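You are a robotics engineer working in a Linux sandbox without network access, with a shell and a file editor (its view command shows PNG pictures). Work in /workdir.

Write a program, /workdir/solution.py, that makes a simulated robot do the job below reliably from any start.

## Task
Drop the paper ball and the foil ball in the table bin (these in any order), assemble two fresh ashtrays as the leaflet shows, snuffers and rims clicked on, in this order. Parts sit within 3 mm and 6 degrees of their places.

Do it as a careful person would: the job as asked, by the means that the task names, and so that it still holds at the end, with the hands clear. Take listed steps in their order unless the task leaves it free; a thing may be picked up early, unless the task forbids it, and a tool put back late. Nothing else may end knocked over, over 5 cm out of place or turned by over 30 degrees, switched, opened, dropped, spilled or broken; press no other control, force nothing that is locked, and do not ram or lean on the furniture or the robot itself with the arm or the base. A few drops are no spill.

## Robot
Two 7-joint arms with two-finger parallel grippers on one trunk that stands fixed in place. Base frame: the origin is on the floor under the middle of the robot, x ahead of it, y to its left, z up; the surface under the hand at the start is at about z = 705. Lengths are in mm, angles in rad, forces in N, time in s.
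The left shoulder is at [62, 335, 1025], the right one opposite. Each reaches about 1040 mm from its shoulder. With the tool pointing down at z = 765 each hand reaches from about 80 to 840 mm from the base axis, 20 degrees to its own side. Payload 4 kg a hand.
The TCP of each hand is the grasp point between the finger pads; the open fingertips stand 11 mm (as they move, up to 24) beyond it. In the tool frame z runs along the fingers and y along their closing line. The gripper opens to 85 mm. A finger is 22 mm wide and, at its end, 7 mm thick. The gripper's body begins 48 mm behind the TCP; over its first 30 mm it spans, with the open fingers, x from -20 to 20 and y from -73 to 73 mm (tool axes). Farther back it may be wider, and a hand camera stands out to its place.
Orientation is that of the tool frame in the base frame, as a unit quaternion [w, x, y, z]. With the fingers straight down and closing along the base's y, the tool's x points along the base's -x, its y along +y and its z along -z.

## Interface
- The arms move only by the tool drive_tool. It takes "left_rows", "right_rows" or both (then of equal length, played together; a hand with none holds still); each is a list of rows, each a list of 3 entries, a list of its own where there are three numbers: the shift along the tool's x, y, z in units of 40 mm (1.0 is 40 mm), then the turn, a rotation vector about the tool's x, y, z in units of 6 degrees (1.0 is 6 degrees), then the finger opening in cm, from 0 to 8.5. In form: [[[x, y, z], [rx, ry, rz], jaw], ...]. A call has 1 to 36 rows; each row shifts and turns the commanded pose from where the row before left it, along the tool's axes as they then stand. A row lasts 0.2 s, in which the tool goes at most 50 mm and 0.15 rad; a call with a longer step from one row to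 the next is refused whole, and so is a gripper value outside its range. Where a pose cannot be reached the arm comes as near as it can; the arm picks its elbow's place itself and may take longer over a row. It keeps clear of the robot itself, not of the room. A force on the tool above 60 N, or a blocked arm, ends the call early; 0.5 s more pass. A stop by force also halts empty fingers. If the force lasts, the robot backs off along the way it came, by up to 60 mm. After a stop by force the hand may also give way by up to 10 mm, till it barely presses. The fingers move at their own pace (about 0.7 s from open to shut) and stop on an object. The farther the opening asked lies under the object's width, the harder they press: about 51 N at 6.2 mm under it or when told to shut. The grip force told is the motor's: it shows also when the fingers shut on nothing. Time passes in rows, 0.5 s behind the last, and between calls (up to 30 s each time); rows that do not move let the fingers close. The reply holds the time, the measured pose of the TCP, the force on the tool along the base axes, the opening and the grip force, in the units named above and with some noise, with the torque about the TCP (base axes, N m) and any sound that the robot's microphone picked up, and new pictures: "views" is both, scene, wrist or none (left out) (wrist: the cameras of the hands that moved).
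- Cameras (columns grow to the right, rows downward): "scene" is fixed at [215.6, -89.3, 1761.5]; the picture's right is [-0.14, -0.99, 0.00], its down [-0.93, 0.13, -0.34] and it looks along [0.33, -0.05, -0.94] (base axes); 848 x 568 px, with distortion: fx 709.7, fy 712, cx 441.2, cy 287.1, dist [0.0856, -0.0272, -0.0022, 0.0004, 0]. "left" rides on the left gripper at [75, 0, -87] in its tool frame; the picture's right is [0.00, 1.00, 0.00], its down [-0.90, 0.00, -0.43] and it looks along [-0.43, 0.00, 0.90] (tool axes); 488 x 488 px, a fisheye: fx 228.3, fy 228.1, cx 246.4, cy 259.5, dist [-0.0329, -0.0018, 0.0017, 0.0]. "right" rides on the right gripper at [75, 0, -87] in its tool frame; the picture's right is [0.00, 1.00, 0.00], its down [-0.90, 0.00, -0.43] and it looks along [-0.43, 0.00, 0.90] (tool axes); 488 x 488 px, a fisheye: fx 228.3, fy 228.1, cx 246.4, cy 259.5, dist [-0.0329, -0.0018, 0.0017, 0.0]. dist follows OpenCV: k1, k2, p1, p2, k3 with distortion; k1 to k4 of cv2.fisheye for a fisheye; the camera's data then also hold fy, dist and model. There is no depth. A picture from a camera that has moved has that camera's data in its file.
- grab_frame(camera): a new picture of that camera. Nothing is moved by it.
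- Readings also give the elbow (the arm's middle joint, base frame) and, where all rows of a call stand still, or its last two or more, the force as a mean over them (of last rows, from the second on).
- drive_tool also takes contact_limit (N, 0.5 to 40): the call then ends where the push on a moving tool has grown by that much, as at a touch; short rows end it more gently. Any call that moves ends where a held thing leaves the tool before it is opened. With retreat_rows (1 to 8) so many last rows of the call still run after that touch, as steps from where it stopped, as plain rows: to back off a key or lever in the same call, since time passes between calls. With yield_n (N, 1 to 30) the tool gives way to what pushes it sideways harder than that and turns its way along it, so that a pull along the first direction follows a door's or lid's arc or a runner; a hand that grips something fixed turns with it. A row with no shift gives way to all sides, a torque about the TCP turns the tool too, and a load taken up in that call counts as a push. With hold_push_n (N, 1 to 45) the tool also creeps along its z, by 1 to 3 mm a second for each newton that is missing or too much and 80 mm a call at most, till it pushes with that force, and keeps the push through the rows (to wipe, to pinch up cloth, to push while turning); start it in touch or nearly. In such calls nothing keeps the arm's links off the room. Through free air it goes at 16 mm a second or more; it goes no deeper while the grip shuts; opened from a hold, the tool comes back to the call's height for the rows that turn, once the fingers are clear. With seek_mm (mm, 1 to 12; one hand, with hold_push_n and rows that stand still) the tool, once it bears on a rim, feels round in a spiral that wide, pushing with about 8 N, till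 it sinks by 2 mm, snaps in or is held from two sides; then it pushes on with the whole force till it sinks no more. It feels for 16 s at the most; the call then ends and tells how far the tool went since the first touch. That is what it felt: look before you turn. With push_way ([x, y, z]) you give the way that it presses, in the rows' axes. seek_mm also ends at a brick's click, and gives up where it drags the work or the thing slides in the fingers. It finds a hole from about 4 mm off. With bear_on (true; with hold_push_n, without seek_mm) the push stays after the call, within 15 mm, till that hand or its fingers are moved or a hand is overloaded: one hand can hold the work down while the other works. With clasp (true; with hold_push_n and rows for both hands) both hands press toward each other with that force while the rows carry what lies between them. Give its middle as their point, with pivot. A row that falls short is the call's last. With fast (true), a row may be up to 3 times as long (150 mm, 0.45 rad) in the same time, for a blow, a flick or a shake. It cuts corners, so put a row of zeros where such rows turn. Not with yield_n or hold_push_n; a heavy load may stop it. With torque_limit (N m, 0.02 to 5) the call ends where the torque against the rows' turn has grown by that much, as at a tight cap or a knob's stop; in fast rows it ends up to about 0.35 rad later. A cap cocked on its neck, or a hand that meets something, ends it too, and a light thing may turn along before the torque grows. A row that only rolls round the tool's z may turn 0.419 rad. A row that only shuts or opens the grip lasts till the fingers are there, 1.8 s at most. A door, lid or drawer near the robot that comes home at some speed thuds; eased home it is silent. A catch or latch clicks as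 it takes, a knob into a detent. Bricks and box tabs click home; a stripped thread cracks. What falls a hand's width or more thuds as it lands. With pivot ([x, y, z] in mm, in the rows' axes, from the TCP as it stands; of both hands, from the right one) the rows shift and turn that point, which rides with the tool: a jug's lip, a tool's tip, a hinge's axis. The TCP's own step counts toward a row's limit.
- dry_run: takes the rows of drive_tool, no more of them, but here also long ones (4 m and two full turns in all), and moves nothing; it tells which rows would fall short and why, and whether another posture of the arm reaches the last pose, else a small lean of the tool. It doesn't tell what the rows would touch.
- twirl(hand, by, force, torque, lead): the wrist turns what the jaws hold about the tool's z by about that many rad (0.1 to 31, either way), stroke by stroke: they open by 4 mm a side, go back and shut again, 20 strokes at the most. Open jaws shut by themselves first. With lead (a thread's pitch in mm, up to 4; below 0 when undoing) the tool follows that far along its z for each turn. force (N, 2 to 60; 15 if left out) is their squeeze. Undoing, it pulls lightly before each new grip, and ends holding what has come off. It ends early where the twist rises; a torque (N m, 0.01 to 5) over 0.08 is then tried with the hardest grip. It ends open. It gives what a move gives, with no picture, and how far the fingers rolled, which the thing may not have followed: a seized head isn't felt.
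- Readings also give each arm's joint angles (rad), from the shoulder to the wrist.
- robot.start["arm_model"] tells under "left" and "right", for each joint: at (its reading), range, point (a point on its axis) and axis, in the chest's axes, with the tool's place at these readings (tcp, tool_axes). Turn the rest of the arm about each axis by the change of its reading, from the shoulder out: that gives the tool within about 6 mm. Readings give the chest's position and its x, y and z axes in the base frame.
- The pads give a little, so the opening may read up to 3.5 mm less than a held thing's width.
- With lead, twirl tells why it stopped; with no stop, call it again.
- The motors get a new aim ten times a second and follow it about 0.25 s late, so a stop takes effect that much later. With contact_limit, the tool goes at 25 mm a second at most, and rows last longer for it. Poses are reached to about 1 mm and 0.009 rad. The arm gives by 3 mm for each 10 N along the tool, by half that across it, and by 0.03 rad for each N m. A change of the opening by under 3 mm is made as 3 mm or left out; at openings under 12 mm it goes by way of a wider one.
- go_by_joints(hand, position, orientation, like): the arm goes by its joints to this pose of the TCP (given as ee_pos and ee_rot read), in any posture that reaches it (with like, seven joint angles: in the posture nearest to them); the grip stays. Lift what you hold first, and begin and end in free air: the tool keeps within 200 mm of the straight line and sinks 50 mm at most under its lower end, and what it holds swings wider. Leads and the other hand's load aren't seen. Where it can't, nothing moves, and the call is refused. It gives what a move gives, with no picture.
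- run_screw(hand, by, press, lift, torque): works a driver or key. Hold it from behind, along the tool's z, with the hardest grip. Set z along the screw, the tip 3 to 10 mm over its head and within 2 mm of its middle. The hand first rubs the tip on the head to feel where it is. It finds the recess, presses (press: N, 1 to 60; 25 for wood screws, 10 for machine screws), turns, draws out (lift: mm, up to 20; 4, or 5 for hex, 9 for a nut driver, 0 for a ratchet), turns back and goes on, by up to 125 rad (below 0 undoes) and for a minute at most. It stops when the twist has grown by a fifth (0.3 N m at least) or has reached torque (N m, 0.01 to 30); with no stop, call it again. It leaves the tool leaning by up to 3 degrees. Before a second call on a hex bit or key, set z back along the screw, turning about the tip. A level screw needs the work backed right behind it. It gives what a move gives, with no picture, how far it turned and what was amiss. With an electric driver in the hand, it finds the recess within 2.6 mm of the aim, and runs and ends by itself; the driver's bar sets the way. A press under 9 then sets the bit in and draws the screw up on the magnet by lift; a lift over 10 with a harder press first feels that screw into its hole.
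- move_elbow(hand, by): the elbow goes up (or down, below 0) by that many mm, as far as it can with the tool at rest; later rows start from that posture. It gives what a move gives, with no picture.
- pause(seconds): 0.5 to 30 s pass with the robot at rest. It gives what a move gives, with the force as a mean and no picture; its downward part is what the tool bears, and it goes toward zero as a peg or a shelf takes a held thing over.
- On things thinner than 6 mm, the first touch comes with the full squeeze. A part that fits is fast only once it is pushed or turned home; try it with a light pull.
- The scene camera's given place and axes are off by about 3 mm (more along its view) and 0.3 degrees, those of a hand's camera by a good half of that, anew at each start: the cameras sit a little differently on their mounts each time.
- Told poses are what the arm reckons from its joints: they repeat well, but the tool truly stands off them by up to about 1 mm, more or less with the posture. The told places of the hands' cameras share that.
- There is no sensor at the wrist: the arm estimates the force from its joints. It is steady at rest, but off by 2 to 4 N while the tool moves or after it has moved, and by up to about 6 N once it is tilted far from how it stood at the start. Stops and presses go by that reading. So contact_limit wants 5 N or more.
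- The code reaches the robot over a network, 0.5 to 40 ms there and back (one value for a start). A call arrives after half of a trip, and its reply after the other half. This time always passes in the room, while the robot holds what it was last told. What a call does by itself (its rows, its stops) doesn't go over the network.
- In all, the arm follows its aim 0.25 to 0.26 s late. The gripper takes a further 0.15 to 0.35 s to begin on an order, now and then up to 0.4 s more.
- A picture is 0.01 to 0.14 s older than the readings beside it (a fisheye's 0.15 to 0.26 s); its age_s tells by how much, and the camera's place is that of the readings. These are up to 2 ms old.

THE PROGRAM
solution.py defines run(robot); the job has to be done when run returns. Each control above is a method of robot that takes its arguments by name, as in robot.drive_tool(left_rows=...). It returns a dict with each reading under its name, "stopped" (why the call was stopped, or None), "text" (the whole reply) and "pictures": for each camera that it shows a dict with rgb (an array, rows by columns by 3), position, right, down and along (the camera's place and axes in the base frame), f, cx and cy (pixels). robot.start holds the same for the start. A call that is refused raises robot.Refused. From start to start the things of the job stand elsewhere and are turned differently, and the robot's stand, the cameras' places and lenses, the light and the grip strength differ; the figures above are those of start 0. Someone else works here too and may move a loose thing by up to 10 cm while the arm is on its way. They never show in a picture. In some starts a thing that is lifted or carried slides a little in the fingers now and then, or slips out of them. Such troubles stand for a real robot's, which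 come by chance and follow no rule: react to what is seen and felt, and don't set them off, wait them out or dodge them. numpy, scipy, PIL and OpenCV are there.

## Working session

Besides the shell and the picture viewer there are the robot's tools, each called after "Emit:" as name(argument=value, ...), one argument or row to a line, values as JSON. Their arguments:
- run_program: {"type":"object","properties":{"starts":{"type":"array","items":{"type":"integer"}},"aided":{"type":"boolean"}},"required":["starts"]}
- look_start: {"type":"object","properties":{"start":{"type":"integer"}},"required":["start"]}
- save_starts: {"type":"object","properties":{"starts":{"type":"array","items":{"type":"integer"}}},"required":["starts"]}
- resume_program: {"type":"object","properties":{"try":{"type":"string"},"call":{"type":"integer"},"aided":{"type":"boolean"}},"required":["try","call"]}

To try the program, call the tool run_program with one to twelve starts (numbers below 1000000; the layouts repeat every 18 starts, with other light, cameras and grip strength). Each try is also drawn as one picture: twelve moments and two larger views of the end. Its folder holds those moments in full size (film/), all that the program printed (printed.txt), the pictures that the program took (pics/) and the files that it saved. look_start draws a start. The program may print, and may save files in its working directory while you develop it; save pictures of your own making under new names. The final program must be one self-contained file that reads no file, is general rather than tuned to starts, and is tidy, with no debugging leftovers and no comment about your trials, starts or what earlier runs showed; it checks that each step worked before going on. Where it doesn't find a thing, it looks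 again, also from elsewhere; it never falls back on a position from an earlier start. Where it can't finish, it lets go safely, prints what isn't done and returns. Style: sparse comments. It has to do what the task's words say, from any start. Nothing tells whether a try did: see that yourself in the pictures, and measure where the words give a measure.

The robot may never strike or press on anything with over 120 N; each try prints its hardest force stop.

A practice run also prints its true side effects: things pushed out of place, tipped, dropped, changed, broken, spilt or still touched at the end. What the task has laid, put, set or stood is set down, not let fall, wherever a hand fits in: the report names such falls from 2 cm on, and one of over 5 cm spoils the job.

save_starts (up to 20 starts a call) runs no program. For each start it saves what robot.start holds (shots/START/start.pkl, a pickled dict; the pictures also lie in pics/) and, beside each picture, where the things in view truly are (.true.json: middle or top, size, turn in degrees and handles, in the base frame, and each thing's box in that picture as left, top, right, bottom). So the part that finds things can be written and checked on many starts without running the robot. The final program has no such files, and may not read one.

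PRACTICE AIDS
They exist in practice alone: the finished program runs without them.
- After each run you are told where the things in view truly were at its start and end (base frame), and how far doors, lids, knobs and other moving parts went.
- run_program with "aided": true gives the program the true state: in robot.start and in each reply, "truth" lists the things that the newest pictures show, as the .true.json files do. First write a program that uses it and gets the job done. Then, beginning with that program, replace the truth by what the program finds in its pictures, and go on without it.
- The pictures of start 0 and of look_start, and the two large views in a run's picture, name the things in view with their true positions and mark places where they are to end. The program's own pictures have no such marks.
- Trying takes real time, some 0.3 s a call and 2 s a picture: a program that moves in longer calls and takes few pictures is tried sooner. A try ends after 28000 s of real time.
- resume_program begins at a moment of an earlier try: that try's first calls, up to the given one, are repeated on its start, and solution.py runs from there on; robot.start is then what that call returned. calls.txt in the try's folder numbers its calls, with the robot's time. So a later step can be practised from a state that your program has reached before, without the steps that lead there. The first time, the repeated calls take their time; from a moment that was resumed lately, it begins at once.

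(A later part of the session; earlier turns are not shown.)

```bash
cd /workdir/dev; ls; wc -l p*.py shim.py x_*.py; cat build.sh; ls ../runs | tail -30
```

```text
build.sh
cam.py
data.py
ed.py
lib0.py
mounts.pkl
p1_shapes.py
p2_vision.py
p3_hands.py
p4_table.py
p5_job.py
shim.py
stats.py
t_a.py
t_b.py
t_cal.py
t_cal2.py
t_det.py
t_fit.py
t_up.py
truth.py
v.py
x_drop.py
x_grip.py
  184 p1_shapes.py
  432 p2_vision.py
  162 p3_hands.py
  244 p4_table.py
  426 p5_job.py
   81 shim.py
   24 x_drop.py
   24 x_grip.py
 1577 total
#!/bin/bash
cd /workdir/dev
python3 - "$@" <<'P'
import glob,sys
s='\n\n\n'.join(open(f).read().strip('\n') for f in sorted(glob.glob('p[0-9]_*.py')))+'\n'
if 'final' not in sys.argv: s+=open('shim.py').read()
for f in sys.argv[1:]:
    if f.endswith('.py'): s+='\n'+open(f).read()
compile(s,'s','exec');open('../solution.py','w').write(s);print(len(s.splitlines()),'lines')
P
011_start52
011_start53
012_start54
012_start55
012_start58
012_start59
012_start63
012_start64
012_start66
012_start69
013_start56
013_start57
013_start59
013_start61
013_start62
013_start63
013_start64
013_start66
013_start70
013_start71
014_start56
014_start57
014_start59
014_start61
014_start62
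014_start63
014_start64
014_start66
014_start70
014_start71
```

```bash
cd /workdir/dev; cat p1_shapes.py p3_hands.py
```

```text
"""Bin the two balls, then build two ashtrays on the stand as the leaflet shows."""
from collections import namedtuple
from contextlib import suppress
from copy import copy
from itertools import product

import cv2
import numpy as np
from scipy.optimize import least_squares
from scipy.spatial.transform import Rotation

TABLE = 705.0
BOARD = TABLE + 8
SEAT = TABLE + 16
RING_PITCH = 112.0
UP = np.array([0.0, 0.0, 1.0])

# Round things. outer, bore: (radius, height) corners of the outline;
# solid: (inner radius, outer radius, top) of the tubes that a hand must miss.
Shape = namedtuple('Shape', 'colour foot outer bore solid')
BALL = [(12.8 * np.cos(a), 11.5 + 11.8 * np.sin(a)) for a in np.linspace(-1.35, 1.35, 9)]
SHAPES = {
    'dish': Shape('steel', BOARD, [(44.2, 1), (44.3, 34)], [], [(41, 44, 34), (0, 44, 4)]),
    'liner': Shape('black', BOARD, [(36.4, 16)], [(5.7, 37)], [(36, 40, 16), (0, 40, 3), (0, 6, 37)]),
    'grate': Shape('steel', BOARD, [(40.2, 1.5), (40.2, 3)], [], [(0, 40, 3), (0, 11, 14)]),
    'snuffer': Shape('brass', BOARD, [(9.8, 18)], [], [(0, 9.8, 18)]),
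    'lying snuffer': Shape('gold', TABLE, [(9.8, 0), (9.8, 18)], [], [(0, 9.8, 18)]),
    'rim': Shape('steel', BOARD, [(47.6, 0), (47.6, 13)], [(28.4, 15)], [(27.5, 47.5, 15)]),
    'ring': Shape('brass', SEAT, [(49.5, 7)], [(44.9, 6)], [(44.5, 49.5, 7)]),
    'seated dish': Shape('steel', SEAT, [(44.2, 8), (44.2, 34)], [], [(41, 44, 34)]),
    'post': Shape('black', SEAT + 34, [(6.2, 0), (6, 7)], [], [(0, 6, 7)]),
    'bin': Shape('dark', TABLE, [(53, 100)], [], [(0, 56, 100)]),
    'tray': Shape('steel', TABLE, [(60, 2), (62.5, 24)], [], [(58, 62.5, 24), (0, 60, 4)]),
    'bowl': Shape('steel', TABLE, [(74, 2), (77.5, 38)], [], [(72, 77.5, 38), (0, 74, 4)]),
    'foil ball': Shape('gold', TABLE + 2, BALL, [], [(0, 13, 23)]),
    'paper ball': Shape('steel', TABLE + 2, BALL, [], [(0, 13, 23)]),
}


def unit(v):
    return v / (np.linalg.norm(v, axis=-1, keepdims=True) + 1e-12)


def turn(rotvec):
    return Rotation.from_rotvec(rotvec).as_matrix()


def swing(a, b):
    """The least rotation that takes direction a to direction b."""
    n = np.cross(a, b)
    if np.linalg.norm(n) < 1e-9:
        n = np.cross(a, [0.6, 0.64, 0.48]) * 1e-9
    return turn(unit(n) * np.arctan2(np.linalg.norm(n), np.dot(a, b)))


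def heading(angle):
    return np.stack([np.cos(angle), np.sin(angle), np.zeros_like(angle)], -1)


def circle(n):
    return heading(np.arange(n) * 2 * np.pi / n)


def bearing(v):
    return np.arctan2(v[1], v[0])


def wrap(angle, period=2 * np.pi):
    return (angle + period / 2) % period - period / 2


def apart(a, b):
    return np.linalg.norm(np.asarray(a)[..., :2] - np.asarray(b)[..., :2], axis=-1)


def degrees_between(a, b):
    return np.degrees(np.arccos(np.clip(np.dot(a, b), -1, 1)))


def at_height(p, z):
    return np.array([p[0], p[1], z], float)


def ramp(x, low, high):
    return np.clip((x - low) / (high - low), 0, 1)


class Thing:
    """A round thing: the middle of its foot, its axis, and the way to a notch or hole that marks its turn."""

    def __init__(self, kind, foot, axis=UP, score=0.0, mark=np.zeros(3)):
        self.kind, self.shape, self.score, self.mark = kind, SHAPES[kind], score, mark
        self.foot, self.axis = np.array(foot, float), unit(np.array(axis, float))
        self.radius = max(s[1] for s in self.shape.solid)
        self.height = max(s[2] for s in self.shape.solid)
        self.frame = swing(UP, self.axis)
        self.middle = self.foot + self.axis * self.height / 2
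        self.tilt = degrees_between(self.axis, UP)

    def place(self, local):
        return self.foot + local @ self.frame.T

    def moved(self, rot, shift):
        return Thing(self.kind, rot @ self.foot + shift, rot @ self.axis, self.score, rot @ self.mark)

    def distance(self, points, origin=None):
        """From the points to the thing. Seen from an origin, all that lies beyond a wall counts as solid."""
        d = points - self.foot
        z = d @ self.axis
        r = np.sqrt(np.maximum((d * d).sum(-1) - z * z, 0))
        gaps = []
        for r0, r1, top in self.shape.solid:
            side = np.maximum(r - r1, r0 - r) if r0 else r - r1
            if origin is not None:
                side = r0 - r if apart(origin, self.middle) < r0 else r - r1
            gaps.append(corner_gap(side, np.maximum(z - top, -z)))
        return np.min(gaps, 0)

    def hull(self, n=24):
        around = circle(n)
        return np.concatenate([around * r + UP * z for r, z in self.shape.outer])

    def cage(self):
        return self.place(np.concatenate([circle(24) * self.radius * k + UP * z
                                          for k in (0.3, 0.65, 1) for z in (0, self.height)]))


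class Stand:
    """The stand; angle points along it, from the left ring to the right one."""

    def __init__(self, centre, angle, score=0.0):
        self.middle, self.angle, self.score = at_height(centre, SEAT), angle, score
        self.rings = [Thing('ring', self.middle + k * RING_PITCH / 2 * heading(angle)) for k in (-1, 1)]

    def distance(self, points):
        d = (points - self.middle) @ turn(UP * self.angle)
        plate = corner_gap(corner_gap(np.abs(d[..., 0]) - 113, np.abs(d[..., 1]) - 57), d[..., 2])
        return np.min([plate] + [ring.distance(points) for ring in self.rings], 0)


class Bounds:
    """The room that the hands keep to: before the leaning leaflet, and near the work to either side."""

    def __init__(self, back, middle):
        self.back, self.middle = back, middle

    def distance(self, points):
        x, y, z = np.moveaxis(points, -1, 0)
        return np.minimum(self.back + 0.15 * (z - TABLE) - x, 600 - np.abs(y - self.middle))


def corner_gap(a, b):
    return np.hypot(np.maximum(a, 0), np.maximum(b, 0)) + np.minimum(np.maximum(a, b), 0)


def tip_reach(opening):
    return float(np.interp(opening, [0, 20, 30, 45, 65, 85], [23.7, 23.8, 23.2, 21.5, 17.4, 11]))


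def hand_blocks(opening):
    """The hand in its tool frame, as blocks between two rectangles (x0, x1, y0, y1, z); the pads first."""
    e, h = tip_reach(opening), opening / 2
    finger = [((-11, 11, h, h + 7.5, e), (-11, 11, h, h + 7.5, e - 38)),
              ((-9, 9, h + 7, h + 12, e - 7), (-11, 11, h + 7, h + 13, e - 38)),
              ((-14, 14, h, h + 14, e - 38), (-14, 14, h, h + 29, e - 45)),
              ((-14, 14, h + 18, h + 29, e - 45), (-14, 14, 55, 66 + h / 5, -63 - h / 3)),
              ((-19, 19, h, h + 12, e - 48), (-20, 20, 6, 20, -80))]
    blocks = [[(x0, x1, s * y0, s * y1, z) for x0, x1, y0, y1, z in b] for b in finger for s in (1, -1)]
    return blocks + [((-20, 20, -25, 25, -48), (-20, 20, -42, 42, -80)),
                     ((-32, 32, -38, 38, -96), (-40, 40, -40, 40, -180)),
                     ((-45, 45, -45, 45, -180), (-45, 45, -45, 45, -310)),
                     ((-57, -33, -17, 17, -80), (-57, -33, -17, 17, -120)),
                     ((62, 84, -16, 16, -80), (72, 97, -16, 16, -104)),
                     ((35, 78, -46, 46, -145), (35, 78, -46, 46, -178))]


def block_points(block, spacing):
    a, b = np.array(block, float)
    sizes = (a[1] - a[0], abs(a[3] - a[2]), np.abs(a - b).max())
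    u, v, w = (g.ravel() for g in np.meshgrid(*[np.linspace(0, 1, 2 + int(s / spacing)) for s in sizes]))
    r = a + w[:, None] * (b - a)
    return np.stack([r[:, 0] + u * (r[:, 1] - r[:, 0]), r[:, 2] + v * (r[:, 3] - r[:, 2]), -r[:, 4]], 1)


# ---------------------------------------------------------------- hands

# The hand frame is the tool frame flipped: x toward the camera, y the closing line, z toward the wrist.
Pose = namedtuple('Pose', 'position rot')
FLIP = np.array([1.0, -1.0, -1.0])
CAMERA = np.array([75.0, 0.0, 87.0])
UPPER_ARM, FOREARM, WRIST = 421.0, 314.0, 310.0


class Mishap(Exception):
    """A step went wrong, but may be tried again."""


class Stuck(Exception):
    """The job can't go on."""


def attitude(yaw, lean=np.zeros(3)):
    """Fingers down and the camera toward yaw, then turned by the rotation vector lean."""
    return turn(lean) @ turn(UP * yaw)


def shifted(pose, by):
    return Pose(pose.position + by, pose.rot)


class Hand:
    def __init__(self, robot, side):
        self.robot, self.side = robot, side
        self.sign = 1 if side == 'left' else -1
        self.shoulder = np.array([62.0, 335.0 * self.sign, 1025.0])
        self.white = white_of(robot.start['pictures'][side]['rgb'])
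        self.mount = np.zeros(6)
        self.jaw, self.load, self.misfits, self.clicked = 85.0, None, 0, False
        self.chosen, self.failed = [], []
        self.read(robot.start)

    def read(self, reply):
        w, x, y, z = reply[self.side + '_ee_rot']
        rot = Rotation.from_quat([x, y, z, w]).as_matrix() * FLIP
        self.pose = Pose(np.array(reply[self.side + '_ee_pos'], float), rot)
        self.width, self.squeeze = reply[self.side + '_grip_width'], reply[self.side + '_grip_force']
        self.joints = reply[self.side + '_joint angles']
        self.clicked |= any(sound in str(reply.get('heard')) for sound in ('snap', 'click'))
        return reply.get('stopped')

    def azimuth(self, position):
        return bearing(position - self.shoulder)

    def angles(self, pose):
        """Lean and yaw of a pose, the yaw unwound so that the last joint stays in its range."""
        lean = swing(UP, pose.rot[:, 2])
        ahead = self.azimuth(pose.position)
        return Rotation.from_matrix(lean).as_rotvec(), ahead + wrap(bearing(lean.T @ pose.rot[:, 0]) - ahead)

    def strain(self, pose):
        """A cost that grows toward the ends of the reach and of the wrist's joints, with the elbow up."""
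        arm = pose.position + WRIST * pose.rot[:, 2] - self.shoulder
        reach = np.linalg.norm(arm)
        corner = np.arccos(np.clip((reach ** 2 + FOREARM ** 2 - UPPER_ARM ** 2) / (2 * reach * FOREARM), -1, 1))
        forearm = Rotation.from_euler('ZY', [bearing(arm), corner - np.arcsin(arm[2] / reach)]).as_matrix()
        back, aside, bent = pose.rot[:, 2] @ forearm
        hinge = pose.rot.T @ forearm @ [0, abs(bent) + 0.05, -aside]
        roll = self.angles(pose)[1] - self.azimuth(pose.position)
        roll = abs(roll + wrap(np.arctan2(hinge[0], hinge[1]) - roll))
        flipping = min(3 * abs(aside), 0.6 * abs(aside) - bent)
        beyond = np.maximum([roll - 2.3, back - 0.25, flipping], 0).sum()
        return max(reach - 705, 300 - reach, 0) + 0.5 * roll ** 2 + 100 * beyond

    def path(self, poses, step, swivel=0.14):
        path = [poses[0]]
        for start, goal in zip(poses, poses[1:]):
            a, b = (np.hstack([pose.position, *self.angles(pose)]) for pose in (start, goal))
            d = b - a
            n = int(max(np.linalg.norm(d[:3]) / step, (np.linalg.norm(d[3:6]) + abs(d[6])) / swivel)) + 1
            path += [Pose(c[:3], attitude(c[6], c[3:6])) for c in np.linspace(a, b, n + 1)[1:]]
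        return path

    def rows(self, poses, step, swivel=0.14):
        path = self.path([self.pose, *poses], step, swivel)
        return [[(FLIP * (a.rot.T @ (b.position - a.position)) / 40).tolist(),
                 (FLIP * np.degrees(Rotation.from_matrix(a.rot.T @ b.rot).as_rotvec()) / 6).tolist(),
                 self.jaw / 10] for a, b in zip(path, path[1:])]

    def drive(self, rows, **options):
        """Play the rows; tell whether they were stopped."""
        return any(self.read(self.robot.drive_tool(**{self.side + '_rows': rows[k:k + 36]}, **options))
                   for k in range(0, len(rows), 36))

    def rest(self, rows=1, **options):
        return self.drive([[[0, 0, 0], [0, 0, 0], self.jaw / 10]] * rows, **options)

    def grip(self, opening):
        self.jaw = float(np.clip(opening, 0, 85))
        self.rest(3)

    def move(self, *poses, within=4.0):
        for _ in range(3):
            stopped = self.drive(self.rows(poses, 30 if self.load else 45))
            if self.load and not self.pinches():
                raise Mishap('the %s slipped out' % self.load.kind)
            if stopped:
                raise Mishap('a move was stopped')
            poses = poses[-1:]
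            miss = np.linalg.norm(self.pose.position - poses[0].position)
            if miss < within:
                break
        if miss > 8 or Rotation.from_matrix(self.pose.rot.T @ poses[0].rot).magnitude() > 0.06:
            raise Mishap('a pose is out of reach')

    def feel(self, pose, step=2.0, limit=6.0):
        """Go toward the pose as far as the first touch; tell whether there was one."""
        return self.drive(self.rows([pose], step), contact_limit=limit)

    def rise(self, by):
        self.move(shifted(self.pose, UP * by))

    def back_off(self, by):
        self.drive(self.rows([shifted(self.pose, UP * by)], 15))

    def look(self):
        self.rest()
        picture = self.robot.grab_frame(camera=self.side)['pictures'][self.side]
        view = View(picture, self.white, self.mount, self.pose, self.width)
        if self.load:
            view.hide(self.held().cage())
        return view

    def take(self, thing):
        self.load = thing.moved(self.pose.rot.T, -self.pose.rot.T @ self.pose.position)
        self.misfits = 0

    def held(self):
        return self.load.moved(self.pose.rot, self.pose.position)

    def bulk(self, opening, spacing, more=()):
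        """Points on the hand and between its fingertips, and the extra room that each wants."""
        blocks = hand_blocks(opening)
        sweep = np.linspace([0, -opening / 2, 0], [0, opening / 2, 0], 30) - tip_reach(opening) * UP
        groups = [(block_points(b, spacing), 0) for b in blocks[:4]] + [(block_points(b, 16), 8) for b in blocks[4:]]
        groups += [(points, 0) for points in (sweep - [11, 0, 0], sweep, sweep + [11, 0, 0], *more)]
        return np.concatenate([g for g, _ in groups]), np.concatenate([[room] * len(g) for g, room in groups])

    def laden(self):
        return self.bulk(max(self.jaw, self.width), 12, [self.load.cage()] if self.load else [])

    def pinches(self):
        return self.width > 2 and self.squeeze > 3

    def cramped(self):
        return self.pose.rot[2, 2] > 0.97 and abs(wrap(self.joints[4])) > 1.2

    def unfold(self):
        """Go to a posture in which the wrist can roll far either way."""
        for x, z in ((380, 1000), (440, 1050), (340, 1080)):
            try:
                self.read(self.robot.go_by_joints(hand=self.side, position=[x, 55 + 425 * self.sign, z],
                                                  orientation=[0, 1, 0, 0], like=[0, 0.5, 0, 1.5, 0, 1.2, 0]))
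                return
            except self.robot.Refused:
                continue
        raise Stuck('the %s arm finds no working posture' % self.side)
```

```bash
cd /workdir/dev; cat p4_table.py
```

```text
# ---------------------------------------------------------------- the table

# offset: of the fingers from the axis; tips: their height over the foot; opening, squeeze, width: of the
# jaws before, asked and holding; entry, inside, rest: the foot's height as it meets the work, once it is
# surely led by it, and as it sits; period: of its pattern.
Part = namedtuple('Part', 'offset tips opening squeeze width entry inside rest period')
PARTS = {
    'dish': Part(41.8, 18, 24, 0, 4.1, SEAT + 7, SEAT + 4.5, SEAT, None),
    'liner': Part(0, 20, 30, 0, 11.9, SEAT + 34, SEAT + 15, SEAT + 4, None),
    'grate': Part(0, 4.5, 40, 12, 20.7, SEAT + 41, SEAT + 27, SEAT + 20, np.pi),
    'snuffer': Part(0, 4, 40, 10, 18.6, SEAT + 41, SEAT + 38.3, SEAT + 35.3, None),
    'rim': Part(36.8, 6, 30, 10, 20.4, SEAT + 52, SEAT + 32.5, SEAT + 29, 2 * np.pi / 3),
}
BALLS = ('foil ball', 'paper ball')
GOLDEN = ('foil ball', 'snuffer', 'lying snuffer')
YAWS = np.radians(np.arange(0, 360, 10))
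LEAN = np.radians(35)  # as far as a low hand can lean toward its camera


def cheapest(options, more):
    """The best of (cost, item) options, counting the further cost more(item) only where it can matter."""
    best = (np.inf, None)
    for cost, item in sorted(options, key=lambda option: option[0]):
        if cost >= best[0]:
            break
        best = min(best, (cost + more(item), item), key=lambda option: option[0])
    return best


def clash(a, b):
    """Whether two findings can't both be true."""
    small, big = sorted((a, b), key=lambda t: t.radius)
    if small.radius < 20 < big.radius and big.kind != 'bin':
        if small.kind in GOLDEN or small.score > {'tray': 0, 'grate': 0.9, 'rim': 0.9}.get(big.kind, 0.65):
            return False
    return apart(a.middle, b.middle) < 0.8 * (a.radius + b.radius)


class Table:
    """What has been seen on the table, and how a hand gets about over it."""

    def __init__(self):
        self.things = []
        self.stand = self.felt = self.bounds = None
        self.built = {'left': [], 'right': []}

    def seat(self, side, z=SEAT):
        return at_height(self.stand.rings[side == 'right'].foot, z)

    def stacks(self):
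        return [Thing(kind, self.seat(side, PARTS[kind].rest)) for side in self.built for kind in self.built[side]]

    def obstacles(self, skip=None):
        return [o for o in [self.stand, self.felt, self.bounds] + self.things + self.stacks()
                if o and o is not skip]

    def support(self, thing):
        """The height of what lies under a small thing."""
        column = at_height(thing.middle, 0) + UP * np.arange(SEAT + 42, TABLE, -1.0)[:, None]
        gaps = np.min([o.distance(column) for o in self.obstacles(thing) if o is not self.bounds], 0)
        return column[gaps < 0.1, 2].max(initial=TABLE)

    def settle(self, thing):
        """Correct a small thing's place so that it rests on what is under it, inside any wall round it."""
        self.forget(thing)
        for o in self.things:
            wall, way = o.shape.solid[0][0], at_height(o.foot - thing.middle, 0)
            gap = wall - np.linalg.norm(way)
            if 0 < gap < thing.radius:
                thing = thing.moved(np.eye(3), (thing.radius - gap) * unit(way))
        half = thing.radius if thing.tilt > 45 else thing.height / 2
        self.things.append(thing.moved(np.eye(3), (self.support(thing) + half - thing.middle[2]) * UP))
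        return self.things[-1]

    def in_sight(self, thing, view):
        line = np.linspace(thing.middle, view.position, 40)[4:]
        return all(o.distance(line).min() > 6 for o in self.things if o is not thing)

    def crowding(self, poses, bulk, room, skip=None):
        points = np.concatenate([pose.position + bulk[0] @ pose.rot.T for pose in poses])
        wanted = room + np.tile(bulk[1], len(poses))
        total = 0.0
        for o in self.obstacles(skip):
            near, weight = slice(None), 1.0
            if not isinstance(o, Thing):
                gaps = o.distance(points)
            elif min(apart(o.middle, pose.position) for pose in poses) < 300:
                near, weight = points[:, 2] < o.middle[2] + o.height + 40, 0.3 if o.kind in BALLS else 1.0
                gaps = o.distance(points[near], skip and skip.middle)
            else:
                continue
            total += weight * ((wanted[near] - gaps).max(initial=0) + 6 * min(-gaps.min(initial=0), 2))
        return total

    def choose(self, hand, options, bulk, room, skip=None):
        """The cost and the pose of the best of (cost, pose) options; those like one that failed come dearer."""
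        def effort(pose):
            unlike = [apart(pose.position, p.position) / 40 + np.linalg.norm(pose.rot - p.rot) for p in hand.failed]
            return (hand.strain(pose) + 0.3 * abs(hand.angles(pose)[1] - yaw)
                    + sum(8 * max(1 - d, 0) for d in unlike))

        yaw = hand.angles(hand.pose)[1]
        cost, pose = cheapest([(cost + effort(pose), pose) for cost, pose in options],
                              lambda pose: 3 * self.crowding([pose, shifted(pose, 25 * UP)], bulk, room, skip))
        hand.chosen = [pose]
        return cost, pose

    def travel(self, hand, goal, within=4.0):
        """Go up, across and down to the goal, no higher than needed."""
        bulk, ends = hand.laden(), (hand.pose, goal)
        low = TABLE + 42 - min((bulk[0] @ pose.rot[2]).min() for pose in ends)
        ways = []
        for z in range(0, 160, 12):
            way = [shifted(pose, UP * max(low + z - pose.position[2], 0)) for pose in ends]
            ways.append((0.02 * z + 0.3 * max(map(hand.strain, [*ends, *hand.path(way, 60, 0.4)])), way))
        _, way = cheapest(ways, lambda way: self.crowding(hand.path(way, 30, 0.3), bulk, 10))
        hand.move(*way, goal, within=within)

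    def look_down(self, hand, point, height, rots=None):
        """A view from above the point, from that height over the table if there is room."""
        if not hand.load:
            hand.jaw = 85.0
        options = [(cost + 0.06 * lift, Pose(at_height(point, TABLE + height + lift) - rot @ CAMERA, rot))
                   for cost, rot in rots or attitudes(hand, point) for lift in (0, 10, 20, 35, 50, 70, 95)]
        self.travel(hand, self.choose(hand, options, hand.laden(), 10)[1])
        return hand.look()

    def remember(self, thing):
        rivals = [t for t in self.things if clash(t, thing)]
        known = any(t.kind == thing.kind and apart(t.foot, thing.foot) < 12 and 1.5 > t.score > thing.score + 0.25
                    for t in rivals)
        if known or any(clash(t, thing) for t in self.stacks()):
            return
        if all(t.kind == thing.kind or t.radius < 20 or thing.radius > 20 and t.score < thing.score for t in rivals):
            self.things = [t for t in self.things if t not in rivals] + [thing]

    def expect(self, thing):
        """Note where a thing should be, so that it is looked for there first."""
        self.things.append(Thing(thing.kind, thing.foot, thing.axis, score=2.0))

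    def forget(self, thing):
        self.things = [t for t in self.things if t is not thing]

    def note(self, view):
        """Remember all that the view shows."""
        centre, half = at_height(view.position, TABLE + 14), 0.8 * (view.position[2] - TABLE)
        self.felt = Felt(view)
        self.things = [t for t in self.things if t.kind not in BALLS or apart(t.middle, centre) > 50]
        for kind in ('bin', 'bowl', 'tray', 'dish', 'liner', 'grate', 'rim'):
            for thing in find_round(view, kind, centre, half):
                if apart(thing.middle, centre) < half + thing.radius / 2:
                    self.remember(thing)
        for thing in find_paper(view, centre, half)[::-1] + find_gold(view, centre, half):
            if apart(thing.middle, centre) < half:
                self.remember(thing)

    def best(self, hand, kinds):
        def merit(t):
            if t.kind == 'paper ball':
                return t.score - 0.2 + 0.5 * any(o.kind == 'tray' and apart(o.foot, t.foot) < 52 for o in self.things)
            if t.kind in ('foil ball', 'bin'):
                return t.score
            return t.score * (hand.sign * (t.foot[1] - self.stand.middle[1]) > -110)

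        return max((t for t in self.things if t.kind in kinds and merit(t) > 0.5), key=merit, default=None)

    def locate(self, hand, kinds, height=185):
        """Find a thing of these kinds; give it with a close view from above."""
        spots = [self.stand.middle + [x, y * hand.sign, 0] for x in (-80, 40, 160, 260)
                 for y in (-210, -60, 90, 240, 390)]
        spots = [spot for spot in spots if apart(spot, hand.shoulder) < 960]
        start, examined = hand.pose.position, []
        for _ in range(45):
            guess = self.best(hand, kinds)
            doubtful = [t.middle for t in self.things if t.kind in (GOLDEN if kinds[0] in GOLDEN else kinds)
                        and apart(t.foot, hand.shoulder) < 900 and all(apart(t.middle, p) > 15 for p in examined)]
            if guess:
                view = self.look_down(hand, guess.middle, height)
                self.forget(guess)
                self.note(view)
                thing = self.best(hand, kinds)
                if thing and apart(thing.middle, guess.middle) < 15:
                    return thing, view
            elif spots:
                spots.sort(key=lambda spot: apart(spot, start))
                self.note(self.look_down(hand, spots.pop(0), 250))
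            elif doubtful:
                examined.append(min(doubtful, key=lambda spot: apart(spot, start)))
                self.note(self.look_down(hand, examined[-1], 170))
        raise Stuck('the %s was not found' % kinds[0])

    def landmark(self, side):
        built = self.built[side]
        return ('rim', SEAT + 28) if 'rim' in built else ('seated dish' if built else 'ring', SEAT)

    def see_stand(self, view):
        """Find the stand by its rings, or by what sits in them."""
        def sightings(side):
            kind, z = self.landmark(side)
            found = find_round(view, kind, view.position, 0.9 * (view.position[2] - TABLE), z)
            if self.stand:
                found.append(fit([view], Thing(kind, self.seat(side, z)), (10, 10, 1), 0.005))
            return [t for t in found if t.score > 0.5]

        angle, play = (self.stand.angle, 0.6) if self.stand else (-np.pi / 2, np.pi / 2)
        pairs = [Stand((a.foot + b.foot) / 2, bearing(b.foot - a.foot), a.score + b.score)
                 for a, b in product(*map(sightings, self.built)) if abs(apart(a.foot, b.foot) - RING_PITCH) < 4]
        pairs = [stand for stand in pairs if abs(wrap(stand.angle - angle)) < play]
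        if pairs:
            self.stand = max(pairs, key=lambda stand: stand.score)
        return bool(pairs)

    def find_stand(self, hand):
        last = self.stand or Stand([480, 0], -np.pi / 2)
        rots = [(cost + 10 * abs(rot[:, 0] @ heading(last.angle)), rot) for cost, rot in attitudes(hand, last.middle)]
        for x, y in ((0, 0), (0, 90), (-80, 0), (80, 0), (0, -90), (-60, 180), (60, -160)):
            if self.see_stand(self.look_down(hand, last.middle + [x, y * hand.sign, 0], 260, rots)):
                return
        raise Stuck('the stand was not found')

    def tune_camera(self, hand):
        for _ in range(3):
            ahead = hand.azimuth(self.stand.middle)
            views = []
            for yaw, height in ((ahead - 2.0, 175), (ahead, 215), (ahead + 2.0, 175)):
                views.append(self.look_down(hand, self.stand.middle + 40 * heading(yaw), height, [(0, attitude(yaw))]))
            mount, stand = calibrate(views, self.stand)
            if stand.score > 0.8 and np.abs(mount[:3]).max() < 8:
                hand.mount, self.stand = mount, stand
                return
            self.find_stand(hand)

    def survey(self, hand, x, y, height=290):
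        self.note(self.look_down(hand, self.stand.middle + [x, y, 0], height))

    def park(self, hand):
        y = self.stand.middle[1] if self.stand else 0
        self.travel(hand, Pose(np.array([400, y + 400 * hand.sign, 900.0]), attitude(0.0)))


def attitudes(hand, point):
    """(cost, rotation) of a hand that points down, or leans so as to reach farther."""
    across = np.cross(heading(hand.azimuth(point)), UP)
    return [(8 * lean, attitude(yaw, across * lean)) for yaw in YAWS for lean in (0, 0.15, 0.3, 0.45, 0.7)]
```

```bash
cd /workdir/dev; cat p5_job.py
```

```text
# ---------------------------------------------------------------- the job

def ball_grips(hand, ball):
    floor = ball.foot[2]
    pads = np.concatenate([block_points(b, 50) for b in hand_blocks(30)[:2]])
    for cost, rot in attitudes(hand, ball.middle):
        for aside in (0, -3.5, 3.5, -7, 7):
            position = ball.middle + rot @ [aside, 0, 15]
            least = max(floor + 2 - (position + pads @ rot.T)[:, 2].min(), 0) / rot[2, 2]
            for short in {least, max(least, 6.5)}:
                yield cost + 0.1 * (abs(aside) + 1.5 * short) ** 2, Pose(position + rot[:, 2] * short, rot)


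def part_grips(thing):
    part = PARTS[thing.kind]
    for yaw in YAWS:
        rot = thing.frame @ attitude(yaw)
        for offset in {part.offset, -part.offset}:
            yield 0, Pose(thing.foot + rot @ [0, offset, part.tips + tip_reach(part.width)], rot)


def leaning_grip(snuffer, lean, yaw=0.0):
    """A grip on a lying snuffer with the wrist toward its top, so that the hand can stand it up."""
    rot = attitude(bearing(snuffer.axis) + yaw, np.cross(UP, snuffer.axis) * lean)
    tips = snuffer.middle + (11 * np.sin(lean) - 8.3) * UP + (11 * np.cos(lean) - 7.5) * snuffer.axis
    return Pose(tips + tip_reach(19) * rot[:, 2], rot)


def straight_grips(snuffer):
    """(cost, pose) of a hand that points down and takes a lying snuffer by its sides or by its ends."""
    for quarter in range(4):
        rot = attitude(bearing(snuffer.axis) + quarter * np.pi / 2)
        for depth in (7, 2, -3) if quarter % 2 else (7, 3):
            for aside in (0, -7, 7):
                position = snuffer.middle + rot @ [aside, 0, tip_reach(19) - depth]
                yield 18 + (abs(aside) - depth) / 2, Pose(position, rot)


def upright_poses(load, foot, yaws):
    """The poses in which the hand stands its load on foot."""
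    rots = [attitude(yaw) @ swing(load.axis, UP) for yaw in yaws]
    return [Pose(foot - rot @ load.foot, rot) for rot in rots]


def reach_round(hand, pose, thing):
    if hand.feel(pose, 4, 6.5):
        if np.linalg.norm(hand.pose.position - pose.position) > 4.5:
            raise Mishap('the fingers do not get round the %s' % thing.kind)
        hand.rise(2)


def lower_into(hand, pose, part):
    """Lower the load to the pose, trying a little to each side where it catches; tell whether it is in."""
    for aside in (0 * UP, *(1.2 * circle(3)), *(-1.2 * circle(3)), *(2.2 * circle(6))):
        hand.move(shifted(pose, aside + (part.entry - part.rest + 4) * UP), within=0.3)
        touched = hand.feel(shifted(pose, aside - 8 * UP))
        if not hand.pinches() or hand.held().foot[2] < part.inside:
            return touched and hand.pinches()
    return False


class Job:
    def __init__(self, robot):
        self.left, self.right = self.hands = Hand(robot, 'left'), Hand(robot, 'right')
        self.table, self.lifted = Table(), set()

    def prepare(self):
        table = self.table
        for hand in self.hands:
            hand.unfold()
        table.find_stand(self.right)
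        table.survey(self.right, 130, -90)
        back = [t.foot[0] + t.radius for t in table.things if t.kind in ('bin', 'tray') and t.score > 0.6]
        table.bounds = Bounds(max(back + [table.stand.middle[0] + 215]) + 70, table.stand.middle[1])
        for hand in (self.right, self.left):
            table.tune_camera(hand)
            table.survey(hand, 0, 290 * hand.sign)
            table.park(hand)

    def release(self, hand):
        self.table.expect(hand.held())
        hand.load = None
        hand.grip(hand.width + 8)
        hand.rise(35)

    def set_down(self, hand):
        """Stand the load on a free patch of its board, or lay it there so that it can be stood up."""
        table, load = self.table, hand.load
        if not len(table.felt.free_spots(load.radius + 8)):
            table.survey(hand, 0, 280 * hand.sign, 220)
        spots = table.felt.free_spots(load.radius)
        if not len(spots):
            raise Stuck('there is no room to put the %s down' % load.kind)
        options, lays = [], {}
        for spot in spots:
            if load.tilt < 70:
                options += [(0, pose) for pose in upright_poses(load, spot, YAWS[::3])]
                continue
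            for yaw in YAWS[::3]:
                rot = attitude(yaw)
                lay = Pose(spot + load.radius * UP - rot @ load.middle, rot)
                options.append((hand.strain(lay), leaning_grip(load.moved(rot, lay.position), LEAN)))
                lays[id(options[-1][1])] = lay
        _, pose = table.choose(hand, options, hand.bulk(34, 6), 1)
        pose = lays.get(id(pose), pose)
        table.travel(hand, shifted(pose, 15 * UP), 1.0)
        hand.feel(shifted(pose, -10 * UP), 1.5)
        self.release(hand)

    def recover(self, hand):
        """After a mishap: note a load that is gone, and get the fingers clear."""
        hand.failed += hand.chosen
        hand.rest(3)
        if hand.load and not hand.pinches():
            self.table.expect(Thing(hand.load.kind, at_height(hand.held().foot, TABLE)))
            hand.load = None
        if not hand.load and hand.pinches():
            hand.grip(hand.width + 8)
        hand.back_off(np.clip(850 - hand.pose.position[2], 1, 45))

    def persist(self, hand, step, kind):
        """Repeat a step until it finds its work done."""
        trouble, hand.failed = 'the %s did not stay in its place' % kind, []
        for _ in range(20):
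            try:
                if hand.cramped():
                    hand.rise(950 - hand.pose.position[2])
                    hand.unfold()
                if step(hand, kind):
                    return
            except Mishap as mishap:
                trouble = mishap
                self.recover(hand)
        raise Stuck(trouble)

    def give_up(self, hand):
        """Put down what the hand holds, and take it clear of the work."""
        with suppress(Stuck, Mishap, hand.robot.Refused):
            self.recover(hand)
            if hand.load:
                self.set_down(hand)
        with suppress(Mishap, hand.robot.Refused):
            if hand.load:
                hand.feel(shifted(hand.pose, UP * (TABLE - hand.held().foot[2])), 5)
                self.release(hand)
            self.table.park(hand)

    # The balls

    def pick_ball(self, hand, kind):
        table = self.table
        ball = table.settle(table.locate(hand, [kind])[0])
        options = list(ball_grips(hand, ball))
        plans = [(table.choose(hand, options, hand.bulk(jaw, 4), 2.5, ball), jaw) for jaw in (46, 35)]
        (_, pose), opening = min(plans, key=lambda plan: plan[0][0] - 0.1 * plan[1])
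        table.travel(hand, shifted(pose, 55 * UP), 1.0)
        view = hand.look()
        seen = find_paper(view, ball.middle, 30, 0.1) + find_gold(view, ball.middle, 30)
        if table.in_sight(ball, view) and all(apart(t.middle, ball.middle) > 7 for t in seen):
            ball.score -= 0.2
            raise Mishap('the %s is not where it was seen' % kind)
        hand.grip(opening)
        reach_round(hand, pose, ball)
        for opening in (22.5, 19.3, 16.1, 12.9):
            hand.grip(opening)
            if hand.squeeze > 14 and hand.width > opening + 2.8:
                break
        else:
            raise Mishap('the %s was missed' % kind)
        table.forget(ball)
        hand.take(ball)
        self.lifted.add(kind)
        hand.rise(35)

    def bin_ball(self, hand, kind):
        table = self.table
        tub, view = table.locate(hand, ['bin'], 230)
        if not hand.load:
            if kind in self.lifted and shows_in_bin(view, tub, kind):
                return True
            self.pick_ball(hand, kind)
        options = [(cost, Pose(tub.foot + 128 * UP - rot @ hand.load.middle, rot))
                   for cost, rot in attitudes(hand, tub.foot)]
        _, pose = table.choose(hand, options, hand.bulk(40, 12), 6)
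        table.travel(hand, pose)
        seen = fit([hand.look()], tub, (10, 10, 1), 0.005)
        if seen.score < 0.5 or apart(seen.foot, tub.foot) > 8:
            raise Mishap('the bin is not where it was seen')
        if hand.feel(shifted(pose, -40 * UP), 5, 8) or not hand.pinches():
            raise Mishap('the %s did not get into the bin' % kind)
        hand.load = None
        hand.grip(42)
        hand.rise(45)
        view = table.look_down(hand, tub.foot, 225)
        if shows_in_bin(view, tub, kind):
            return True
        table.note(view)
        table.survey(hand, 130, -90)
        return not table.best(hand, [kind])

    # The parts

    def measure(self, views, thing):
        """The pose of a loose part from a view from above and a slanting one."""
        if thing.kind == 'snuffer':
            return fit(views, thing, (6, 6, 0.1), 0.002, (5, 3, 2))
        free = fit(views, thing, (10, 10, 5), 0.15)
        floor = min((TABLE, BOARD, SEAT, PARTS[thing.kind].rest), key=lambda z: abs(z - free.foot[2]))
        level = fit(views, Thing(thing.kind, free.middle - UP * free.height / 2), (10, 10, 3), 0.0002, (3, 2))
        if free.tilt < 2.5 or free.tilt < 6 and level.score > free.score - 0.05:
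            free = Thing(thing.kind, level.foot, score=level.score)
            if abs(level.foot[2] - floor) < 2.5:
                free = Thing(thing.kind, at_height(level.foot, floor), score=level.score)
        return read_mark(views[0], free)

    def pick_part(self, hand, thing, above):
        table, part = self.table, PARTS[thing.kind]
        _, pose = table.choose(hand, part_grips(thing), hand.bulk(part.opening, 6), 4, thing)
        table.travel(hand, shifted(pose, (thing.height + 25) * UP))
        slanting = hand.look()
        table.forget(thing)
        thing = self.measure([above, slanting], thing)
        table.things.append(thing)
        if fit([slanting], thing, (1, 1, 1), 0.01, (2,)).score < 0.4:
            raise Mishap('the %s is not where it was seen' % thing.kind)
        self.grasp(hand, thing)
        hand.rise(25)

    def clasp(self, hand, pose, thing, part):
        reach_round(hand, pose, thing)
        hand.grip(part.squeeze)
        if abs(hand.width - part.width) > 2.5:
            raise Mishap('the %s was missed' % thing.kind)
        self.table.forget(thing)
        hand.take(thing)

    def grasp(self, hand, thing):
        table, part = self.table, PARTS[thing.kind]
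        _, pose = table.choose(hand, part_grips(thing), hand.bulk(part.opening, 6), 4, thing)
        hand.jaw = part.opening
        table.travel(hand, shifted(pose, (thing.height - part.tips + 12) * thing.axis), 0.6)
        self.clasp(hand, pose, thing, part)
        x, y, z = hand.load.foot
        hand.load = Thing(thing.kind, [x, np.sign(y) * part.offset, z], mark=hand.load.mark)

    def see_load(self, hand, view):
        """Measure how the part sits in the fingers."""
        seen = fit([view.from_hand(hand.pose)], hand.load, (3, 0.1, 1), (0.002, 0.03))
        if seen.score > 0.35:
            hand.load = seen
        view.hide(hand.held().cage())

    def see_seat(self, hand, view):
        """Measure the middle of the work that the hand's load goes on."""
        table = self.table
        kind, z = table.landmark(hand.side)
        table.see_stand(view)
        seen = fit([view], Thing(kind, table.seat(hand.side, z)), (10, 10, 1), 0.002)
        if seen.score < 0.45 or apart(seen.foot, view.position) > 30:
            table.find_stand(hand)
            raise Mishap('the stand is not where it was seen')
        if hand.load.kind == 'snuffer':
            post = fit([view], Thing('post', at_height(seen.foot, SHAPES['post'].foot)), (3, 3, 0.1), 0.002, (3, 2))
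            if post.score > 0.6 and apart(post.foot, seen.foot) < 2.5:
                return post.foot
        return seen.foot

    def seat_poses(self, hand, seat, yaws):
        part = PARTS[hand.load.kind]
        if part.period:
            mark = bearing(swing(hand.load.axis, UP) @ hand.load.mark)
            yaws = self.table.stand.angle - mark + np.arange(0, 6, part.period)
        return upright_poses(hand.load, at_height(seat, part.rest), yaws)

    def place_part(self, hand):
        table, kind = self.table, hand.load.kind
        hand.clicked = False
        part, seat = PARTS[kind], table.seat(hand.side)
        inward = unit(table.stand.middle - seat)
        options = [(1 - pose.rot[:, 0] @ inward, pose) for pose in self.seat_poses(hand, seat, YAWS)]
        _, pose = table.choose(hand, options, hand.bulk(part.width + 8, 6), 4)
        height = part.entry + 8 - TABLE + (CAMERA - hand.load.foot)[2]
        view = table.look_down(hand, seat - 10 * pose.rot[:, 0], height, [(0, pose.rot)])
        self.see_load(hand, view)
        seat = self.see_seat(hand, view)
        poses = self.seat_poses(hand, seat, [hand.angles(pose)[1]])
        pose = max(poses, key=lambda p: p.rot[:, 0] @ pose.rot[:, 0])
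        table.travel(hand, shifted(pose, (part.entry - part.rest + 6) * UP))
        if not lower_into(hand, pose, part):
            hand.misfits += 1
            raise Mishap('the %s does not go into its place' % kind)
        self.release(hand)

    def seated(self, hand, view, kind):
        """The part, if the view from above shows it down in its place."""
        table, part = self.table, PARTS[kind]
        table.built[hand.side].append(kind)
        table.see_stand(view)
        work, z = table.landmark(hand.side)
        table.built[hand.side].pop()
        work = fit([view], Thing(work, table.seat(hand.side, z)), (10, 10, 5), 0.02)
        if work.score < 0.45 or abs(work.foot[2] - z) > 3.5:
            return None
        thing = Thing(kind, at_height(work.foot, part.rest), score=work.score)
        if kind == 'snuffer':
            thing = fit([view], thing, (5, 5, 0.1), 0.02, (4, 2.5, 2))
            right = thing.score > 0.5 and apart(thing.foot, work.foot) < 3.5
        elif kind == 'liner':
            right = view.share(thing, [15, 25, 34], 16, 'black') > 0.35 and view.share(work, [43], 34, 'steel') > 0.8
        else:
            right = kind != 'grate' or hole_pattern(view, thing)[0] > 0.06
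        return thing if right else None

    def aligned(self, hand, view, thing):
        """Whether the seated grate or rim is turned as on the leaflet; if not, turn it where it sits."""
        error = wrap(bearing(read_mark(view, thing).mark) - self.table.stand.angle, PARTS[thing.kind].period)
        if abs(error) < 0.055 or not thing.mark.any():
            return True
        self.grasp(hand, thing)
        rot = turn(-error * UP)
        turned = Pose(thing.foot + rot @ (hand.pose.position - thing.foot), rot @ hand.pose.rot)
        hand.drive(hand.rows([shifted(hand.pose, 1.5 * UP), shifted(turned, 1.5 * UP), turned], 2, 0.05))
        self.release(hand)
        return False

    def press(self, hand, thing):
        """Press the snuffer or the rim home with the fingertips; tell whether it clicked."""
        hand.jaw = 62.0 if thing.kind == 'rim' else 0.0
        top = at_height(thing.foot, PARTS[thing.kind].rest + thing.height + tip_reach(hand.jaw))
        options = [(0, Pose(top + 8 * UP, attitude(yaw))) for yaw in YAWS]
        _, pose = self.table.choose(hand, options, hand.bulk(hand.jaw, 8), 4, thing)
        self.table.travel(hand, pose, 0.5)
        hand.feel(shifted(pose, -16 * UP))
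        for push in (12, 20, 28, 36, 45):
            if not hand.clicked:
                hand.rest(4, hold_push_n=push)
        if not hand.clicked:
            hand.back_off(4)
            hand.feel(shifted(pose, -16 * UP))
            hand.drive(hand.rows([shifted(hand.pose, -16 * UP)], 0.8))  # the arm gives 3 mm for each 10 N
        hand.back_off(30)
        return hand.clicked

    def fetch_part(self, hand, kind):
        table = self.table
        thing, view = table.locate(hand, [kind, 'lying ' + kind])
        if kind == 'snuffer':
            thing = table.settle(thing)
        if thing.kind != kind:
            self.pick_to_tip(hand, thing, self.top_end(hand, thing))
        elif kind == 'snuffer' and upside_down(view, thing):
            self.pick_to_tip(hand, thing, circle(18))
        else:
            self.pick_part(hand, thing, view)

    def fit_part(self, hand, kind):
        table = self.table
        if hand.load and (hand.load.kind != kind or hand.misfits > 1):
            self.set_down(hand)
            return False
        if hand.load:
            self.place_part(hand)
        guess, thing = table.best(hand, [kind]), None
        if guess and apart(guess.foot, table.seat(hand.side)) < 45:
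            view = table.look_down(hand, table.seat(hand.side), 195)
            thing = self.seated(hand, view, kind)
        if not thing:
            self.fetch_part(hand, kind)
            return False
        marked = Thing('grate', at_height(thing.foot, PARTS['grate'].rest)) if kind == 'snuffer' else thing
        if PARTS[marked.kind].period and not hand.clicked and not self.aligned(hand, view, marked):
            return False
        if kind in ('snuffer', 'rim') and not hand.clicked and not self.press(hand, thing):
            raise Mishap('the %s did not click' % kind)
        table.things = [t for t in table.things if apart(t.foot, thing.foot) > 45]
        table.built[hand.side].append(kind)
        table.park(hand)
        return True

    # A snuffer on its side or on its head

    def top_end(self, hand, snuffer):
        """The way to a lying snuffer's top as a list of one, which is empty if its ends can't be told apart."""
        across = bearing(snuffer.axis) + np.pi / 2
        rots = [(0, attitude(across)), (0, attitude(across + np.pi))]
        ways = snuffer.axis, -snuffer.axis
        views = [self.table.look_down(hand, snuffer.middle + 115 * way, 135, rots) for way in ways]
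        ends = [Thing(snuffer.kind, snuffer.middle - 9 * way, way) for way in ways]
        narrow = [narrow_bore(view, end) for view, end in zip(views, ends)]
        if abs(narrow[0] - narrow[1]) > 0.2:
            return [unit(at_height(fit(views, ends[np.argmax(narrow)], (3, 3, 0.1), 0.05, (4, 2.5, 2)).axis, 0))]
        return []

    def pick_to_tip(self, hand, snuffer, ways):
        """Take the snuffer so that one of these level ways can be turned up, or else just so as to move it."""
        def laid(way):
            return Thing('lying snuffer', at_height(snuffer.middle, floor + 9.8) - 9 * way, way)

        table = self.table
        floor = table.support(snuffer)
        plain = laid(ways[0] if len(ways) else snuffer.axis)
        options = list(straight_grips(plain))
        for way in ways:
            options += [(0, leaning_grip(laid(way), LEAN)), (3, leaning_grip(laid(way), np.pi / 2 - LEAN, np.pi))]
        _, pose = table.choose(hand, options, hand.bulk(34, 5), 1.5, snuffer)
        hand.jaw = 34.0
        table.travel(hand, shifted(pose, 35 * UP), 0.6)
        self.clasp(hand, pose, snuffer, PARTS['snuffer'])
        hand.take(plain if pose.rot[2, 2] > 0.95 else laid(unit(at_height(pose.rot[:, 2], 0))))
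        hand.rise(25)


def run(robot):
    job = Job(robot)
    steps = [('the %s in the bin' % kind, job.right, job.bin_ball, kind) for kind in BALLS]
    steps += [('the %s %s' % (hand.side, kind), hand, job.fit_part, kind)
              for kind in PARTS for hand in (job.right, job.left)]
    try:
        job.prepare()
        while steps:
            job.persist(*steps[0][1:])
            steps.pop(0)
    except (Stuck, Mishap, robot.Refused) as trouble:
        print('Stopped, as %s. Not done: %s.' % (trouble, ', '.join(step[0] for step in steps)))
        for hand in job.hands:
            job.give_up(hand)
```

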